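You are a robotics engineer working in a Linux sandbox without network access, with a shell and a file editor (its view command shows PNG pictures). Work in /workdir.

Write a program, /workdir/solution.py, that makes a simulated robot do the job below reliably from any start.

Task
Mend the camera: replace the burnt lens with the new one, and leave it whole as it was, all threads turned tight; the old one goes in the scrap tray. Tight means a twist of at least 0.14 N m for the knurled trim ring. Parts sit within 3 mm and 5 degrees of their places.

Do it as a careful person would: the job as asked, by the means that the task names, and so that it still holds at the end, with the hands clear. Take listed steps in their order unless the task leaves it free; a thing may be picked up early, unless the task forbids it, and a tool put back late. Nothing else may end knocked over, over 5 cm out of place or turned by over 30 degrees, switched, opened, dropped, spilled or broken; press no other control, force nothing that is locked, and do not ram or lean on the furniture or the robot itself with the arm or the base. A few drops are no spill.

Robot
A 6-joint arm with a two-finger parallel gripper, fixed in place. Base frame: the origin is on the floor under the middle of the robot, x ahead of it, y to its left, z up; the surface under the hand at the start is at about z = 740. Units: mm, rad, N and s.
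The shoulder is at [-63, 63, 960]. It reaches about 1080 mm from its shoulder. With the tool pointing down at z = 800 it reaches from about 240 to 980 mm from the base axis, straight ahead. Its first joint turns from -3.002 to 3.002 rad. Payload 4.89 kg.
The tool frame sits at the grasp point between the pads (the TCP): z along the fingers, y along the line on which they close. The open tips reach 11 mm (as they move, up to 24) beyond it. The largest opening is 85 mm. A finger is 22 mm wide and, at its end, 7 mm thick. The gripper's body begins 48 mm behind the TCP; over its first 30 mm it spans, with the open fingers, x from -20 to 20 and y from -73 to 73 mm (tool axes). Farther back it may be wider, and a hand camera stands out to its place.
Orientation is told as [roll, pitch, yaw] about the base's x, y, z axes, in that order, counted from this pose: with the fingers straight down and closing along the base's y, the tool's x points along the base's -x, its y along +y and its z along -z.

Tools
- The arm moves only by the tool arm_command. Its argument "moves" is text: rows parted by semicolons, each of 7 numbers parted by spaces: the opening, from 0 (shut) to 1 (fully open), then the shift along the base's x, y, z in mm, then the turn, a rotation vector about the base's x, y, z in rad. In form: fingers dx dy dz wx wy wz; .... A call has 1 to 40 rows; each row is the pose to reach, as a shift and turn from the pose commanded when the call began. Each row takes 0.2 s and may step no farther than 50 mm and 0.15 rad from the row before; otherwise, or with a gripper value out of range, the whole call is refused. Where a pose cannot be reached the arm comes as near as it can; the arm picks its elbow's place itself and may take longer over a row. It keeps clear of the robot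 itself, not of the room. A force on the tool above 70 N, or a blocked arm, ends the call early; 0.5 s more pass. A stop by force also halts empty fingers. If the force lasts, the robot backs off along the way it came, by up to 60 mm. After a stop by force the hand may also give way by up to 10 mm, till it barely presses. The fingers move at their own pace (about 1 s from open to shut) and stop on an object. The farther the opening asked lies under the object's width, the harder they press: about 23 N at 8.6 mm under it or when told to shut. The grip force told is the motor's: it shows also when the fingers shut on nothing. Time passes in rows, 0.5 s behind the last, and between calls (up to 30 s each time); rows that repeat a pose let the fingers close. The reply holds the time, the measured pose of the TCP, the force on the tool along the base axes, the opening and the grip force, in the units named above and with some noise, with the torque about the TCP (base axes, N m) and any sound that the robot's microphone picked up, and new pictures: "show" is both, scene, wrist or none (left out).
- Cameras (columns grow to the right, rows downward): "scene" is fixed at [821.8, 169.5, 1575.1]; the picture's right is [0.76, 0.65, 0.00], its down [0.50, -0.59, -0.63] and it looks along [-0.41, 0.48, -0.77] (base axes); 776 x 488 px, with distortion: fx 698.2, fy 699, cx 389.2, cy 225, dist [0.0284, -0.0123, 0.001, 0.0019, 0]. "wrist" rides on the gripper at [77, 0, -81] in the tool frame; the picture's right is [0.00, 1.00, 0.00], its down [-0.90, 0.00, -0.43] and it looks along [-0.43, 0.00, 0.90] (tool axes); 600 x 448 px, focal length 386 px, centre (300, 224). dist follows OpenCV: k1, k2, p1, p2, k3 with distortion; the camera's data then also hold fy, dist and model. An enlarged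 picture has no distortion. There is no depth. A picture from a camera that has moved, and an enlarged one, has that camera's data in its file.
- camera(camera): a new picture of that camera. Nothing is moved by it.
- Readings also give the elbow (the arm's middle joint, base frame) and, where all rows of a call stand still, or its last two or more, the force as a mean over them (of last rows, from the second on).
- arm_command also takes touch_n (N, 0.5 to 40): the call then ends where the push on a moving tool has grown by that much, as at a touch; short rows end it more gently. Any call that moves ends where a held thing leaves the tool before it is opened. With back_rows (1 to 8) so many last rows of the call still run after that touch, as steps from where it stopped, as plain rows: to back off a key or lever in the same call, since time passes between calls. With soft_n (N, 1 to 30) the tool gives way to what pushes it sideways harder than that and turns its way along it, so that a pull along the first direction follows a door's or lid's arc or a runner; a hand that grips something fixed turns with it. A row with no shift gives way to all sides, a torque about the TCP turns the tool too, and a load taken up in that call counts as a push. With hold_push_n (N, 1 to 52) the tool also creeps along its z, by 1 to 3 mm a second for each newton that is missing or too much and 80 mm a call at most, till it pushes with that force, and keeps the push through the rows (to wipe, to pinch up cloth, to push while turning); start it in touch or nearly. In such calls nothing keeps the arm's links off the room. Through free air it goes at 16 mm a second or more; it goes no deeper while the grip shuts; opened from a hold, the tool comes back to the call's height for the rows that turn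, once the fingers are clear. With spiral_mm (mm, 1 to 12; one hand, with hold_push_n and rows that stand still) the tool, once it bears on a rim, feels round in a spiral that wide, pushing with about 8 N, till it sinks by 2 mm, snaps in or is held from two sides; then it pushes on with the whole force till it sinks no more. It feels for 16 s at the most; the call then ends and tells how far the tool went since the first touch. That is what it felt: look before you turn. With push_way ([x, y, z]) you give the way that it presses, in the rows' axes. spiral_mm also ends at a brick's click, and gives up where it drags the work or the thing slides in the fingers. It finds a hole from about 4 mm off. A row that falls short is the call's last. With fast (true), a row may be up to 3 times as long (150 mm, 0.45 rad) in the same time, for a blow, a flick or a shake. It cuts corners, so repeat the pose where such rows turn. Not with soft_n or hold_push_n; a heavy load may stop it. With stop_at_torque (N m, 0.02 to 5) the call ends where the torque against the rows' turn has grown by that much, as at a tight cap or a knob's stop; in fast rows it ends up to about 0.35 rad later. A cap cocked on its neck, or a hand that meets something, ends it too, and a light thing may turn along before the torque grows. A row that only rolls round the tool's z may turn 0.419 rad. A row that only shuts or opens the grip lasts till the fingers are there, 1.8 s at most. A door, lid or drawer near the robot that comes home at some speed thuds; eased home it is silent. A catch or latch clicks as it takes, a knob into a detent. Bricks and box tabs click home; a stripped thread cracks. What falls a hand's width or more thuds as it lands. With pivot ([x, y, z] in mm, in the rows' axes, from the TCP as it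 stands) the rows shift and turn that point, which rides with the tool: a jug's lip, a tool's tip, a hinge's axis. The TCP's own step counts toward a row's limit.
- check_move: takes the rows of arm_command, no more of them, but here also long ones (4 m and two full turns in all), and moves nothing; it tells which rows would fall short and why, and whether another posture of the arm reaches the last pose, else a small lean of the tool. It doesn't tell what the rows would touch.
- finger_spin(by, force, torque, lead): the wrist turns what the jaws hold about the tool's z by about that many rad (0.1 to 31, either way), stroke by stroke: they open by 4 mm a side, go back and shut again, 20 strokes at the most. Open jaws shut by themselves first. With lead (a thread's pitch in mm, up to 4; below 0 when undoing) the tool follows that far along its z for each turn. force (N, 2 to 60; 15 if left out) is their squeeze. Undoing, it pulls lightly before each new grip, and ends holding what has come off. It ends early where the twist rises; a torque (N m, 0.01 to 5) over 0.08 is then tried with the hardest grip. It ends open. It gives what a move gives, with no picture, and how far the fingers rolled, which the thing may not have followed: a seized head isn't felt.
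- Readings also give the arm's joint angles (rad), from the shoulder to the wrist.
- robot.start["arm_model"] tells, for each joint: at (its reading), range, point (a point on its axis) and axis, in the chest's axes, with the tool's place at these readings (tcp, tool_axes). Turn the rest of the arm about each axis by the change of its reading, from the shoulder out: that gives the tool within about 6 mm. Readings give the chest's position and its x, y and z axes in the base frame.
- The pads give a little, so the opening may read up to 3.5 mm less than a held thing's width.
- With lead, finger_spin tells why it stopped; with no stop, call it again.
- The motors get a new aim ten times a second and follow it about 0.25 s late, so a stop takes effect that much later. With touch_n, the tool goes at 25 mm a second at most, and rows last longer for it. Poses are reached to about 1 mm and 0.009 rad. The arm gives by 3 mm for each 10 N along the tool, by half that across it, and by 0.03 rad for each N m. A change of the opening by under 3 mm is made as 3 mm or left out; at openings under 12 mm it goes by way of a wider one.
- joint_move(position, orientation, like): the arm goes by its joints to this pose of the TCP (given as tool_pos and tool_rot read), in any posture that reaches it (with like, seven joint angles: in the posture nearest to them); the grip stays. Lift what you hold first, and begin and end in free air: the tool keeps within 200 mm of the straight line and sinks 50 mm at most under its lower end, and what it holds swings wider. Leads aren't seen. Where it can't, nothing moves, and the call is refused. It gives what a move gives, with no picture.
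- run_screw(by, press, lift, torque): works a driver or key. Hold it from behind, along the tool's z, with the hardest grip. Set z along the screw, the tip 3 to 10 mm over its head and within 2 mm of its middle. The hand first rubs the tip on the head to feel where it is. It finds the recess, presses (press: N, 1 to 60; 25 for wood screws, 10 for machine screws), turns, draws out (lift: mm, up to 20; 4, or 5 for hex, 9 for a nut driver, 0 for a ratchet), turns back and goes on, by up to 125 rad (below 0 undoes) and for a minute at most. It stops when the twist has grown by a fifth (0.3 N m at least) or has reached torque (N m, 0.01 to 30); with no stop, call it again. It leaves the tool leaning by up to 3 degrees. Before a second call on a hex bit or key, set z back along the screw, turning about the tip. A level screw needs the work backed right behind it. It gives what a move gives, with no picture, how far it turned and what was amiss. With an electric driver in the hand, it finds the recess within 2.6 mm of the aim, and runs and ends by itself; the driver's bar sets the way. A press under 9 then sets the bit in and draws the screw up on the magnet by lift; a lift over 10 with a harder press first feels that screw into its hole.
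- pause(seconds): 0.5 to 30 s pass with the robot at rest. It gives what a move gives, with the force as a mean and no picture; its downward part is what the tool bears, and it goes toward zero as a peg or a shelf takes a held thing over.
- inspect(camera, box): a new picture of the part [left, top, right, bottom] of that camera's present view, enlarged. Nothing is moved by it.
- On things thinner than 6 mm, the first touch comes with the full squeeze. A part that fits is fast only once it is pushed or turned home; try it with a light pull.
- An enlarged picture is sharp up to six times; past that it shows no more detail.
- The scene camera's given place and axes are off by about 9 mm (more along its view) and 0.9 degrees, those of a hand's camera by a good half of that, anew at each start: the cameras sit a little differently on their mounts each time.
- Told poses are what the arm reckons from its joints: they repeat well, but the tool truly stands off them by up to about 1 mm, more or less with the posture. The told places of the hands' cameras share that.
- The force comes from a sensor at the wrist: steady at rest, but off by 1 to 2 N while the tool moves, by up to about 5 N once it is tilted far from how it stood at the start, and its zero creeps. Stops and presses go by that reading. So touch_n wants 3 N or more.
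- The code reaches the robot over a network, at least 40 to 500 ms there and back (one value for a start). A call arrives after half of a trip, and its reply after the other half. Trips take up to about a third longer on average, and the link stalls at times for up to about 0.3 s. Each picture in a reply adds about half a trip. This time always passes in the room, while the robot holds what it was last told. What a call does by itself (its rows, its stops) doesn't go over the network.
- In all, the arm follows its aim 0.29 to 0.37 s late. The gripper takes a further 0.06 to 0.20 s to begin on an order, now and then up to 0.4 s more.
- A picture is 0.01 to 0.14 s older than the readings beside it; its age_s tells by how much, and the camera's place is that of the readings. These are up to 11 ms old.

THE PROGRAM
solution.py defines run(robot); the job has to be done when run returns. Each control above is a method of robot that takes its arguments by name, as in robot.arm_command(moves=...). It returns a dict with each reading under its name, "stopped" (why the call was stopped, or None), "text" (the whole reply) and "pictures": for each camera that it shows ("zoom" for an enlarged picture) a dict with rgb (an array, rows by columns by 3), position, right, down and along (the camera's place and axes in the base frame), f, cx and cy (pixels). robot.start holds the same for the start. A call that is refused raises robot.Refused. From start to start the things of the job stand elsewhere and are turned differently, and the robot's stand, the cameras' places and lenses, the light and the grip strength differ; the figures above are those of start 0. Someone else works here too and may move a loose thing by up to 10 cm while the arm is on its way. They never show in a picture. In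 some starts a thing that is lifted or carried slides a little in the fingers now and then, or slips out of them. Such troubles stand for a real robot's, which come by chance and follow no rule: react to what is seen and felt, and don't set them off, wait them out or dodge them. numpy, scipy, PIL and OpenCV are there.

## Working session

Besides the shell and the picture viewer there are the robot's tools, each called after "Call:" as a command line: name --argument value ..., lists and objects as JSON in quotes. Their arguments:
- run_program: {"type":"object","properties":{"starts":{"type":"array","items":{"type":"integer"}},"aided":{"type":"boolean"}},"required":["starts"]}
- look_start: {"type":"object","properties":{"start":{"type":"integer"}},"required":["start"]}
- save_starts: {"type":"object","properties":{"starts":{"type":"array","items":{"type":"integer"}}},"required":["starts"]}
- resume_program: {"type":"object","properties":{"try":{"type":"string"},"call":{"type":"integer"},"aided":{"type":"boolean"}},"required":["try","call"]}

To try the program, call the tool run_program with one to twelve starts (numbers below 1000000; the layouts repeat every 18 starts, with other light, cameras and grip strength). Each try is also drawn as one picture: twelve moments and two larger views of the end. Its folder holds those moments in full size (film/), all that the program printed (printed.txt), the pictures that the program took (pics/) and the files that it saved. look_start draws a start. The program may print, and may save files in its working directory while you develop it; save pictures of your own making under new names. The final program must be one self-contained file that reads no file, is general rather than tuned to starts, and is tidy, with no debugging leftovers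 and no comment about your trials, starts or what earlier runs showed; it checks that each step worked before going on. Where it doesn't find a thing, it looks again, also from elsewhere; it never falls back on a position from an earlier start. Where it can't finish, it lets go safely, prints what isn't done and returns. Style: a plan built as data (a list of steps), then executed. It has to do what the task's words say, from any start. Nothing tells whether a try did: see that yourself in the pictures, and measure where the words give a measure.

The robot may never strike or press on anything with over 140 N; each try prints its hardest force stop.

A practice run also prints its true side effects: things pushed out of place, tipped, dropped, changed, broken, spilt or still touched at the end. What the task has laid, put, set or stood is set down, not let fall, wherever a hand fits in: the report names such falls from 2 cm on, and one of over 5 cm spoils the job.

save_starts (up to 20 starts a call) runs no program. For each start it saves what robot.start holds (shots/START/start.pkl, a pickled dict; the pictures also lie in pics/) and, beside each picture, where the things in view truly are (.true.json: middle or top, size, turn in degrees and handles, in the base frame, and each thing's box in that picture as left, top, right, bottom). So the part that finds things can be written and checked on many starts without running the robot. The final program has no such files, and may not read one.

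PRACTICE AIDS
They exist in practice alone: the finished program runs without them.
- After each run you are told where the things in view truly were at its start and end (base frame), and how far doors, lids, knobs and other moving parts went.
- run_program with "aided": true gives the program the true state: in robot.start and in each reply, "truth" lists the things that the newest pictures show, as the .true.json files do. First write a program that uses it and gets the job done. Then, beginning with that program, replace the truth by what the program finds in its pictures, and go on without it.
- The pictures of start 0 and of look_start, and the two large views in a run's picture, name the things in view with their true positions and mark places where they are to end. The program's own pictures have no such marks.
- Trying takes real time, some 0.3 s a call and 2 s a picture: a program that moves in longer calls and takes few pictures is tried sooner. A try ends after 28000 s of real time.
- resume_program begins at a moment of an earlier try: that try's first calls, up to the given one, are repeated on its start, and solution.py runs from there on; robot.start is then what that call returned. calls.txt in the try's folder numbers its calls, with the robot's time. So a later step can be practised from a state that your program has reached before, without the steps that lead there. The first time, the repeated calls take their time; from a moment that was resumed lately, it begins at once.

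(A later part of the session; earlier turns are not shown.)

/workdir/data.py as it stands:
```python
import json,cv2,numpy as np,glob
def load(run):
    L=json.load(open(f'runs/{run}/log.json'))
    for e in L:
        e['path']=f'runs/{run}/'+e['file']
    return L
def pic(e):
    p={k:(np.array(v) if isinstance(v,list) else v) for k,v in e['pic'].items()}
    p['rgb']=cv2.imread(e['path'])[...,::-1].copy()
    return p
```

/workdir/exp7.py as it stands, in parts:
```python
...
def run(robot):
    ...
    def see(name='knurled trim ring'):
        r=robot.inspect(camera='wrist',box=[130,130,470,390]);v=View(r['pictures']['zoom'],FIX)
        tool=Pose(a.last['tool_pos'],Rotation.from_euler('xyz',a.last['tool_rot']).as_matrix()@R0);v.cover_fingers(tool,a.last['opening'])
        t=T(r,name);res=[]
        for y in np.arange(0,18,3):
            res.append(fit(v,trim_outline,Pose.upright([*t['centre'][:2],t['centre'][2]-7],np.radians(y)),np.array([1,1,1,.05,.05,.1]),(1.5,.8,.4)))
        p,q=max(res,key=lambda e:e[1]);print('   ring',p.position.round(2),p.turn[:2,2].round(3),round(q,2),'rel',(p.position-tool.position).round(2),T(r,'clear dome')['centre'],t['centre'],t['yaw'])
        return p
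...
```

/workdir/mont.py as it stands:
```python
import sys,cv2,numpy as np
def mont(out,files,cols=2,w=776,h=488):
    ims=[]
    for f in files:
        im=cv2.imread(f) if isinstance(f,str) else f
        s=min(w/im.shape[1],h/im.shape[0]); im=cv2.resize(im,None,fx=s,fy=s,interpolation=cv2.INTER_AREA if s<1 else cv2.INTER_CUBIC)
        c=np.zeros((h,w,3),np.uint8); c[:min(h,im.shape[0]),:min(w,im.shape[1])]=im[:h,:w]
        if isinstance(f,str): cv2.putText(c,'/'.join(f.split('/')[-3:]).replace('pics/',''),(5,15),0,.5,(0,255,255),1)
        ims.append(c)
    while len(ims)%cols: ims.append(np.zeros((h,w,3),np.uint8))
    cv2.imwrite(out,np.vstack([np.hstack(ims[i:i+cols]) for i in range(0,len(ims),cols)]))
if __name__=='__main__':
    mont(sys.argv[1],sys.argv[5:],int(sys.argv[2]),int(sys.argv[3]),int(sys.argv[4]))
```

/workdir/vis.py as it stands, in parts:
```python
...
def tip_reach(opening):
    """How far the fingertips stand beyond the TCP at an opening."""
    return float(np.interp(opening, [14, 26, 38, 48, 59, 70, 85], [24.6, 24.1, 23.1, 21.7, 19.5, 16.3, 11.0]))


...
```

```bash
mkdir -p /workdir/src; cd /workdir; cat > src/a_vision.py <<'E'
"""Replaces the burnt lens of a dome camera and puts the camera together again.

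Parts are found by fitting their outlines to the edges in the pictures.  The wrist camera is
first calibrated on the camera's base, which is bolted to the bench.  Units: mm, rad, N.
"""
from dataclasses import dataclass
from functools import partial
from typing import Callable

import cv2
import numpy as np
from scipy.spatial.transform import Rotation

UP = np.array([0.0, 0.0, 1.0])
FINGERS_DOWN = np.diag([-1.0, 1.0, -1.0])
FULL_OPENING = 85.0
BENCH_HEIGHT = 740.0        # roughly; the bench is felt for its exact height
TIGHTENING_TORQUE = 0.35
THREAD_PITCH = 1.5


# ---------------------------------------------------------------- geometry

def unit(v):
    return v / np.maximum(np.linalg.norm(v, axis=-1, keepdims=True), 1e-9)


def heading(angle):
    return np.array([np.cos(angle), np.sin(angle), 0.0])


def at_height(point, z):
    return np.array([point[0], point[1], z], float)


def apart(a, b):
    """Level distance between points."""
    return np.linalg.norm(np.asarray(a)[..., :2] - np.asarray(b)[..., :2], axis=-1)


def wrap(angle, period=2 * np.pi):
    return (angle + period / 2) % period - period / 2


def grid(radius, pace):
    """Level offsets that fill a square."""
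    steps = np.arange(-np.floor(radius / pace), np.floor(radius / pace) + 1) * pace
    return np.array([[x, y, 0.0] for x in steps for y in steps])


def tip_reach(opening):
    """How far the fingertips stand beyond the TCP at an opening."""
    return float(np.interp(opening, [14, 26, 38, 48, 59, 70, 85], [24.6, 24.1, 23.1, 21.7, 19.5, 16.3, 11.0]))


class Pose:
    """A place and a turn.  A part's place is the middle of its underside."""

    def __init__(self, position, turn):
        self.position = np.array(position, float)
        self.turn = np.array(turn, float)

    @staticmethod
    def upright(position, yaw=0.0):
        return Pose(position, Rotation.from_euler("z", yaw).as_matrix())

    def apply(self, points):
        return np.asarray(points) @ self.turn.T + self.position

    def local(self, points):
        return (np.asarray(points) - self.position) @ self.turn

    def carry(self, other):
        """The pose that `other`, given in this frame, has in the base frame."""
        return Pose(self.apply(other.position), self.turn @ other.turn)

    def relative(self, other):
        return Pose(self.local(other.position), self.turn.T @ other.turn)

    def nudged(self, step):
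        return Pose(self.position + step[:3], Rotation.from_rotvec(step[3:]).as_matrix() @ self.turn)

    def shifted(self, shift):
        return Pose(self.position + shift, self.turn)

    def spun(self, angle):
        """Turned about its own axis."""
        return self.carry(Pose.upright(np.zeros(3), angle))

    @property
    def axis(self):
        return self.turn[:, 2]

    @property
    def yaw(self):
        return float(np.arctan2(self.turn[1, 0] - self.turn[0, 1], self.turn[0, 0] + self.turn[1, 1]))

    @property
    def tilt(self):
        return float(np.arccos(np.clip(self.turn[2, 2], -1, 1)))


class View:
    """A picture and its camera.  `fix` corrects the told pose: a shift and a turn in camera axes."""

    def __init__(self, picture, fix=np.zeros(6)):
        self.rgb = np.asarray(picture["rgb"], np.float32)
        self.blurs = {}
        self.covered = np.zeros(self.rgb.shape[:2], np.uint8)
        axes = np.array([picture[k] for k in ("right", "down", "along")], float)
        self.told = Pose(picture["position"], Rotation.from_matrix(axes.T).as_matrix())
        self.focal = np.array([picture["f"], picture.get("fy", picture["f"])], float)
        self.centre = np.array([picture["cx"], picture["cy"]], float) - 0.5
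        self.dist = np.array(picture.get("dist", np.zeros(5)), float)
        self.correct(fix)

    def correct(self, fix):
        self.camera = self.told.carry(Pose(fix[:3], Rotation.from_rotvec(fix[3:]).as_matrix()))
        self.eye = self.camera.position

    def project(self, points):
        local = self.camera.local(points)
        xy = local[..., :2] / np.maximum(local[..., 2:], 1.0)
        if self.dist.any():
            k1, k2, p1, p2, k3 = self.dist
            x, y = xy[..., 0], xy[..., 1]
            r = np.minimum(x * x + y * y, 1.5)
            gain = 1 + r * (k1 + r * (k2 + r * k3))
            xy = np.stack([x * gain + 2 * p1 * x * y + p2 * (r + 2 * x * x),
                           y * gain + p1 * (r + 2 * y * y) + 2 * p2 * x * y], -1)
        return xy * self.focal + self.centre

    def scale(self, point):
        """Pixels for each mm at a point."""
        return self.focal[0] / max(self.camera.local(point)[2], 1.0)

    def cover(self, corners):
        """Notes that a convex body hides what is behind it."""
        hull = cv2.convexHull(np.clip(self.project(corners), -5000, 5000).round().astype(np.int32))
        cv2.fillConvexPoly(self.covered, hull, 1)

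    def cover_fingers(self, tool, opening, margin=0.0):
        tip, pad = tip_reach(opening), opening / 2
        boxes = (((-11.5, 11.5), (pad - 0.4, pad + 8), (tip - 40, tip + 0.7)),
                 ((-12, 12), (pad + 4, pad + 18), (tip - 52, tip - 12)),
                 ((-20, 20), (pad + 5, pad + 36), (tip - 62, tip - 36)),
                 ((-22, 22), (pad - 2, 75), (tip - 72, tip - 50)))
        for box in boxes:
            xs, ys, zs = np.array(box) + [-margin, margin]
            for side in (-1, 1):
                self.cover(tool.apply([[x, side * y, z] for x in xs for y in ys for z in zs]))

    def shows(self, uv):
        """Whether picture points lie in the frame and are not hidden."""
        size = np.array(self.rgb.shape[1::-1])
        cell = np.clip(uv.round(), 0, size - 1).astype(int)
        return ((uv >= 2) & (uv <= size - 3)).all(-1) & (self.covered[cell[..., 1], cell[..., 0]] == 0)

    def blurred(self, sigma):
        sigma = round(sigma, 1)
        if sigma not in self.blurs:
            self.blurs[sigma] = cv2.GaussianBlur(self.rgb, (0, 0), sigma)
        return self.blurs[sigma]


def sample(image, uv):
    """An image's values at a table (rows by columns by 2) of picture points."""
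    return cv2.remap(image, uv.astype(np.float32), None, cv2.INTER_LINEAR, borderMode=cv2.BORDER_REPLICATE)


# ---------------------------------------------------------------- outlines
# An outline is a function of the eye's place in the part's frame.  It gives a row for each edge
# point in view: its place, the edge's direction, the direction away from the part's face, and how
# that face's colour differs from what lies beyond.

PLACE, ALONG, AWAY, SHADE = (slice(k, k + 3) for k in (0, 3, 6, 9))
ANY, LIGHTER, DARKER = np.zeros(3), np.full(3, 1 / 3), np.full(3, -1 / 3)
BLUER, GREENER, REDDER = np.array([-1.0, 0, 1]), np.array([-1.0, 1, 0]), np.array([1.0, -1, 0])


def edge(points, along, away, shade):
    return np.hstack([np.broadcast_to(v, points.shape) for v in (points, along, away, shade)])


def circle(radius, count):
    """Points round a circle, with its direction and its normal at each."""
    angle = (np.arange(count) + 0.5) * 2 * np.pi / count
    normal = np.stack([np.cos(angle), np.sin(angle), 0 * angle], 1)
    return radius * normal, np.cross(UP, normal), normal


def rectangle(half_x, half_y, count, span=0.85):
    steps = np.tile(np.linspace(-span, span, count), 4)[:, None]
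    normal = np.repeat([[1.0, 0, 0], [0, 1, 0], [-1, 0, 0], [0, -1, 0]], count, 0)
    along = np.cross(UP, normal)
    return (normal + steps * along) * [half_x, half_y, 0], along, normal


def knurl(radius, depth, teeth=20):
    corners = circle(1.0, 2 * teeth)[0] * (radius + depth * (-1.0) ** np.arange(2 * teeth))[:, None]
    sides = np.roll(corners, -1, 0) - corners
    along = unit(np.vstack([sides, sides]))
    return np.vstack([corners + 0.28 * sides, corners + 0.72 * sides]), along, np.cross(along, UP)


def inward(curve):
    return curve[0], curve[1], -curve[2]


def rim(curve, height, shade):
    return edge(curve[0] + height * UP, curve[1], curve[2], shade)


def wall(eye, curve, low, high, shade, bevel=0.0):
    """Silhouette of a wall along the part's axis: the far end where it faces the eye, else the near."""
    foot, along, normal = curve
    at_low = (((eye - foot) * normal).sum(1) > 0) == (eye[2] > (low + high) / 2)
    points = foot + np.where(at_low, low, high)[:, None] * UP
    corner = normal + np.where(at_low, -1, 1)[:, None] * UP
    graze = unit(np.cross(along, points - eye))
    graze *= np.sign((graze * corner).sum(1))[:, None]
    return edge(points + bevel * (graze - corner), along, graze, shade)


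def flanks(eye, radius, low, high, shade, count=4):
    """The two straight silhouette lines of a cylinder."""
    spread = np.arccos(min(1.0, radius / max(np.hypot(*eye[:2]), 1e-6)))
    normal = np.repeat([heading(np.arctan2(eye[1], eye[0]) + s) for s in (-spread, spread)], count, 0)
    rows = edge(radius * normal + np.tile(np.linspace(low, high, count), 2)[:, None] * UP, UP, normal, shade)
    return rows if spread > 0.3 else rows[:0]


def sight_radius(rows, eye, height):
    """How far from the axis the lines of sight to the points cross a height (inf if they don't)."""
    points = rows[:, PLACE]
    share = (height - points[:, 2]) / (eye[2] - points[:, 2] + 1e-9)
    crossing = points + share[:, None] * (eye - points)
    return np.where(share > -1e-6, np.hypot(crossing[:, 0], crossing[:, 1]), np.inf)


def beside(rows, eye, radius, low, high):
    """The points that a cylinder on the axis does not hide."""
    nearest = np.min([sight_radius(rows, eye, z) for z in np.linspace(low, high, 8)], 0)
    return rows[nearest > radius]


def base_outline(eye, closed=True):
    plate = beside(wall(eye, rectangle(50, 45, 20), 0, 8, DARKER, bevel=3), eye, 34.5, 8, 25)
    rows = np.vstack([plate, wall(eye, circle(33, 96), 8, 25, LIGHTER)])
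    if closed:
        return beside(beside(rows, eye, 31, 27, 41), eye, 24.5, 41, 66)
    socket = np.vstack([wall(eye, rectangle(15, 15, 10), 26, 29.6, DARKER),
                        wall(eye, inward(rectangle(12.5, 12.5, 10)), 26, 28.2, DARKER)])
    return np.vstack([beside(rows, eye, 26.5, 25.5, 32), rim(inward(circle(22, 64)), 31.7, LIGHTER),
                      socket[sight_radius(socket, eye, 31.7) < 21]])


def lens_outline(eye, board_shade):
    board = wall(eye, rectangle(12, 12, 16, span=0.94), 0, 5, board_shade)
    corners = np.array([[x, y, z] for x in (-12, 12) for y in (-12, 12) for z in (1.2, 2.5, 3.8)])
    facing = (eye - corners)[:, :2] * corners[:, :2] > 0
    corners = edge(corners, UP, corners * [1, 1, 0], board_shade)[facing[:, 0] != facing[:, 1]]
    rows = beside(np.vstack([board, corners]), eye, 7.6, 5.5, 23.7)
    barrel = [flanks(eye, 6.9, 10, 21, DARKER)]
    if eye[2] > 30:
        barrel.append(rim(circle(6.05, 32), 23.7, ANY))
    return np.vstack([rows, *barrel])


def lamp_outline(eye):
    bore = wall(eye, inward(circle(7.65, 32)), 0, 7.7, DARKER)
    rows = [wall(eye, circle(19, 72), 0, 7.7, DARKER), bore[sight_radius(bore, eye, 7.7 * (eye[2] > 4)) < 7.7]]
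    if eye[2] > 20:
        foot, along, normal = circle(2.1, 6)
        rows += [wall(eye, (lamp + foot, along, normal), 7.7, 9.3, REDDER) for lamp in circle(14.5, 12)[0]]
    return np.vstack(rows)


DOME = dict(flange=24.7, thick=1.5, radius=23.0, centre=16.5)


def dome_outline(eye):
    flange = wall(eye, circle(DOME["flange"], 96), 0, DOME["thick"], BLUER)
    centre = DOME["centre"] * UP
    sight = unit(eye - centre)
    across = unit(np.cross(sight, UP + [1e-6, 0, 0]))
    spokes = circle(1.0, 96)[0] @ np.array([across, np.cross(sight, across), sight])
    share = DOME["radius"] / np.linalg.norm(eye - centre)
    normal = share * sight + np.sqrt(1 - share ** 2) * spokes
    cap = edge(centre + DOME["radius"] * normal, np.cross(sight, spokes), normal, BLUER)[normal[:, 2] > 0]
    return np.vstack([flange[flange[:, :2] @ unit(eye[:2]) > -3], cap])


def trim_outline(eye, mounted=False):
    outer = knurl(28.92, 0.59)
    near, far, bore = (13.9, 0, knurl(23.6, 0.48)) if eye[2] > 7 else (0, 13.9, knurl(25.9, 0.53))
    facing = unit(outer[0])[:, :2] @ unit(eye[:2]) > 0.15 + 28.92 / max(np.hypot(*eye[:2]), 1e-6)
    rows = np.vstack([rim(outer, near, ANY), rim(outer, far, ANY)[facing], rim(inward(bore), near, ANY)])
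    return beside(rows, eye, 23.0, 14.5, 38) if mounted else rows


# ---------------------------------------------------------------- fitting

def contrast(step, shade):
    """Edge strength from a relative colour step; the first axis runs over edge points."""
    known = shade.any(1)[:, None]
    return np.where(known, np.einsum("nmc,nc->nm", step, shade), np.sqrt((step ** 2).mean(-1)))


class Trace:
    """An outline laid over a view at some pose."""

    def __init__(self, view, outline, pose, only_shown=True):
        rows = outline(pose.local(view.eye))
        uv = view.project(pose.apply(rows[:, PLACE]))
        along, away = (view.project(pose.apply(rows[:, PLACE] + 0.1 * rows[:, k])) - uv for k in (ALONG, AWAY))
        normal = unit(along)[:, ::-1] * [1, -1]
        normal *= np.sign((normal * away).sum(1))[:, None]
        keep = view.shows(uv) | (not only_shown)
        self.view, self.pose, self.scale = view, pose, view.scale(pose.position)
        self.points, self.shade = rows[keep, PLACE], rows[keep, SHADE]
        self.uv, self.along, self.normal = uv[keep], unit(along)[keep], normal[keep]

    def seek(self, reach):
        """Finds the strongest edge within `reach` mm across each point."""
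        span = int(max(3, np.ceil(reach * self.scale)))
        offsets = np.arange(-span - 2, span + 3.0)
        line = self.uv[:, None] + offsets[:, None] * self.normal[:, None]
        colours = sum(sample(self.view.blurred(0.8), line + side * self.along[:, None]) for side in (-2, 0, 2)) / 3
        colours /= colours.mean(1, keepdims=True) + 15
        slope = contrast(colours[:, :-2] - colours[:, 2:], self.shade)
        peak = (slope[:, 1:-1] >= slope[:, :-2]) & (slope[:, 1:-1] >= slope[:, 2:])
        merit = np.sqrt(np.maximum(slope[:, 1:-1], 0)) * peak * np.exp(-0.5 * (offsets[2:-2] / span) ** 2)
        best = merit.argmax(1) + 1
        before, top, after = (slope[np.arange(len(best)), best + k] for k in (-1, 0, 1))
        shift = np.clip(0.5 * (after - before) / np.maximum(2 * top - before - after, 1e-6), -1, 1)
        self.found = self.uv + (offsets[best + 1] + shift)[:, None] * self.normal
        self.weight = np.clip(top / 0.05, 0, 1) * (merit.max(1) > 0)
        return self

    def misses(self, pose):
        """Distance in mm from each point, at a pose, to the edge found for it."""
        return ((self.view.project(pose.apply(self.points)) - self.found) * self.normal).sum(1) / self.scale

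    def scores(self, shifts, slack):
        """How well the outline lies on edges after each of some shifts, to within `slack` mm."""
        every = slice(None, None, 1 + len(self.points) // 90)
        uv = self.view.project(self.pose.apply(self.points[every])[:, None] + shifts)
        gap = max(1.2, slack * self.scale)
        image = self.view.blurred(max(0.8, round(gap) / 2))
        inner, outer = (sample(image, uv + side * gap * self.normal[every, None]) for side in (-1, 1))
        strength = np.tanh(contrast((inner - outer) / ((inner + outer) / 2 + 15), self.shade[every]) / 0.15)
        shown = self.view.shows(uv)
        return (strength * shown).sum(0) / np.maximum(shown.sum(0), 0.6 * len(uv))


def solve(residuals, count, softness, rounds=4):
    """Robust least squares; `residuals(x)` gives the misses, their weights and the prior terms."""
    x = np.zeros(count)
    for _ in range(rounds):
        misses, weights, priors = residuals(x)
        weights = np.concatenate([weights / np.sqrt(1 + (misses / softness) ** 2), np.ones(len(priors))])
        value = np.concatenate([misses, priors])
        slopes = [(np.concatenate(residuals(x + step)[::2]) - value) / 1e-4 for step in np.eye(count) * 1e-4]
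        x -= np.linalg.lstsq(np.array(slopes).T * weights[:, None], value * weights, rcond=None)[0]
    return x


def agreement(view, outline, pose):
    """The share of an outline that lies on the strongest edge near it."""
    trace = Trace(view, outline, pose)
    if len(trace.uv) < 20:
        return 0.0
    trace.seek(max(1.2, 4 / trace.scale))
    return float(np.mean(trace.weight * (np.abs(trace.misses(pose)) < max(0.3, 1 / trace.scale))))


def fit(view, outline, pose, freedom, reaches=(2.0, 1.2, 0.7, 0.4)):
    """Pulls a pose onto the picture's edges.  Each row of `freedom` is a likely shift and turn."""
    amounts = np.zeros(len(freedom))
    for reach in reaches:
        trace = Trace(view, outline, pose.nudged(amounts @ freedom))
        if len(trace.uv) < 20:
            return pose, 0.0
        trace.seek(reach)

        def residuals(x):
            return trace.misses(pose.nudged((amounts + x) @ freedom)), trace.weight, 0.3 * (amounts + x)

        amounts = amounts + solve(residuals, len(freedom), max(0.25 * reach, 0.4 / trace.scale), 3)
    pose = pose.nudged(amounts @ freedom)
    return pose, agreement(view, outline, pose)


def match(view, outline, poses, shifts, slack, count=1, spacing=6.0):
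    """The best few of all the poses moved by all the shifts, as (score, pose), no two close together."""
    found = []
    for pose in poses:
        scores = Trace(view, outline, pose, only_shown=False).scores(shifts, slack)
        found.append((float(scores.max()), pose.shifted(shifts[scores.argmax()])))
    best = []
    for score, pose in sorted(found, key=lambda item: -item[0]):
        if all(np.linalg.norm(pose.position - other.position) >= spacing for _, other in best):
            best.append((score, pose))
            if len(best) == count:
                break
    return best


def sweep(view, outline, centre, radius, yaws, pace=2.5, count=4):
    """Likely places of an upright thing round a point."""
    cells = centre + grid(radius + 20, 40)
    cells = cells[apart(cells, centre) < radius + 25]
    margin = np.array([-30, -30]), np.array(view.rgb.shape[1::-1]) + 30
    cells = cells[((view.project(cells) > margin[0]) & (view.project(cells) < margin[1])).all(1)]
    poses = [Pose.upright(cell, yaw) for cell in cells for yaw in yaws]
    return match(view, outline, poses, grid(20, pace), 0.6 * pace, count, spacing=15)


LEVEL = np.diag([3, 3, 0.3, 0.002, 0.002, 0.15])      # a thing that stands at a known height
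LOOSE = np.diag([3, 3, 5, 0.1, 0.1, 0.15])


def calibrate(sightings, base, fix, reaches):
    """Finds the camera's fix and the base's place from views of the base: (view, outline, rough pose)."""
    scale = np.array([1, 1, 1, 0.01, 0.01, 0.01])
    for reach in reaches:
        traces = [Trace(view, outline, rough or base).seek(reach) for view, outline, rough in sightings]
        weights = np.concatenate([trace.weight for trace in traces])

        def stepped(x):
            return fix + x[:6] * scale, base.nudged(np.array([x[6], x[7], 0, 0, 0, x[8]]) * scale)

        def residuals(x):
            new_fix, new_base = stepped(x)
            for trace in traces:
                trace.view.correct(new_fix)
            return np.concatenate([t.misses(new_base) for t in traces]), weights, new_fix / scale * 0.05

        step = solve(residuals, 9, 0.25 * reach, 8)
        residuals(step)
        fix, base = stepped(step)
        sightings = [(view, outline, None) for view, outline, _ in sightings]
    return fix, base, [agreement(view, outline, base) for view, outline, _ in sightings]
E
cat > t_dome.py <<'E'
import sys;sys.path.insert(0,'src')
from a_vision import *
import a_vision as V
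from data import *
from mont import mont
import pickle
def toolpose(e): return Pose(e['tool_pos'],Rotation.from_euler('xyz',e['tool_rot']).as_matrix()@FINGERS_DOWN)
def draw(v,outline,pose,reach=1.2):
    t=Trace(v,outline,pose).seek(reach)
    im=np.clip(v.rgb*(130/v.rgb.mean())**.7,0,255).astype(np.uint8)[...,::-1].copy()
    for p,m,w in zip(t.uv,t.misses(pose),t.weight):
        cv2.circle(im,tuple(int(round(q*16)) for q in p),20,(0,255,0) if abs(m)<max(.3,1/t.scale) and w>.5 else (0,0,255),-1,cv2.LINE_AA,4)
    return im
if __name__=='__main__':
    S=[];ims=[]
    for run in ('007_start1','007_start14'):
        A=load(run);c=A[2]['truth']['clear dome']['centre'];sg=[]
        for e in A:
            if e['tag'] in('cal','socket'):
                v=View(pic(e));o=partial(base_outline,closed=e['tag']=='cal');v.cover_fingers(toolpose(e),e['opening'],6)
                s,p=match(v,o,[Pose.upright([*c[:2],740+dz]) for dz in(-10,0,10)],grid(20,2),1.5)[0]
                p,q=fit(v,o,p,np.diag([3,3,8,.01,.01,.1]),(4,2.5,1.5,.8));sg.append((v,o,p))
        fix,base,ag=calibrate(sg,Pose.upright([*c[:2],740]),np.zeros(6),(1,1,.6,.5));print(fix.round(4),base.position,base.yaw,np.round(ag,2))
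        for i in (57,58,59,17,19,20):
            e=A[i];v=View(pic(e),fix);v.cover_fingers(toolpose(e),e['opening']);t=e['truth']['clear dome']
            S.append(dict(v=v,pose=Pose.upright([*t['centre'][:2],t['foot_top_z'][0]]),table=i in(57,58,20),tool=toolpose(e),held=i!=57))
    names=['flange','radius','centre']
    for it,reach in enumerate((2,1.5,1,1,.6,.5,.4)):
        T=[Trace(s['v'],dome_outline,s['pose']).seek(reach) for s in S]
        D0=dict(DOME);P0=[t.points.copy() for t in T]
        def res(x,keep=False):
            m=[];w=[];pr=[];d=x[3*len(S):]
            for k,(s,t,p0) in enumerate(zip(S,T,P0)):
                pose=s['pose'].shifted(x[3*k:3*k+3]);fl=p0[:,2]<5;p=p0.copy()
                p[fl,:2]*=1+d[0]/D0['flange'];c=D0['centre']*UP;p[~fl]=c+d[2]*UP+(p0[~fl]-c)*(1+d[1]/D0['radius'])
                t.points=p;m.append(t.misses(pose));w.append(t.weight);pr+=[(pose.position[2]-740)*(5 if s['table'] else 0)]
                if keep: s['pose']=pose
            if keep:
                for n,q in zip(names,d): DOME[n]=D0[n]+q
            return np.concatenate(m),np.concatenate(w),np.array(pr+list(d*.05))
        x=solve(res,3*len(S)+3,reach*.2,4);m,w,_=res(x,True)
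    print(np.median(np.abs(m)),DOME)
    for s in S: print(s['pose'].position.round(2),s['tool'].local(s['pose'].position).round(2),round(agreement(s['v'],dome_outline,s['pose']),2))
    mont('pics/m.png',[draw(S[i]['v'],dome_outline,S[i]['pose']) for i in (0,1,2,6,8,9)],3,520,388)
E
python3 t_dome.py
```

```text
[-7.4892e+00  3.5834e+00  9.0628e+00  7.0000e-04  4.0000e-04 -2.6300e-02] [510.09668947 660.15151622 740.        ] 0.02442839041015053 [0.86 0.8  0.8  0.94 0.94 0.97 1.  ]
[-2.80860e+00 -2.28490e+00 -1.00173e+01 -1.30000e-03 -8.90000e-03
  5.58000e-02] [560.02367489 759.49208654 740.        ] -0.05184869435567615 [0.76 0.79 0.66 0.84 0.77 0.87 0.99]
0.19656421860164675 {'flange': np.float64(23.360917286782968), 'thick': 1.5, 'radius': np.float64(23.12763419235892), 'centre': np.float64(16.520250598166783)}
[547.35 550.45 740.  ] [ 0.96  0.6  74.5 ] 0.3
[548.23 550.17 740.  ] [ 0.71  0.23 28.6 ] 0.59
[547.92 550.43 821.  ] [ 1.49  0.34 28.3 ] 0.56
[508.41 660.27 819.84] [ 0.95  0.72 29.76] 0.58
[548.47 550.88 749.27] [ 1.39  0.2  29.12] 0.54
[548.  550.3 740. ] [ 1.56  0.44 28.4 ] 0.56
[528.04 599.38 740.  ] [ 1.35 -0.63 73.91] 0.32
[528.   599.48 740.  ] [ 2.71 -0.73 28.69] 0.67
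[527.03 598.96 822.28] [ 3.12 -0.75 27.23] 0.79
[559.77 758.8  821.01] [ 0.64 -0.35 28.29] 0.57
[528.25 599.26 749.69] [ 1.6  -0.78 28.21] 0.73
[528.23 599.29 740.  ] [ 1.57 -0.75 28.  ] 0.68
```

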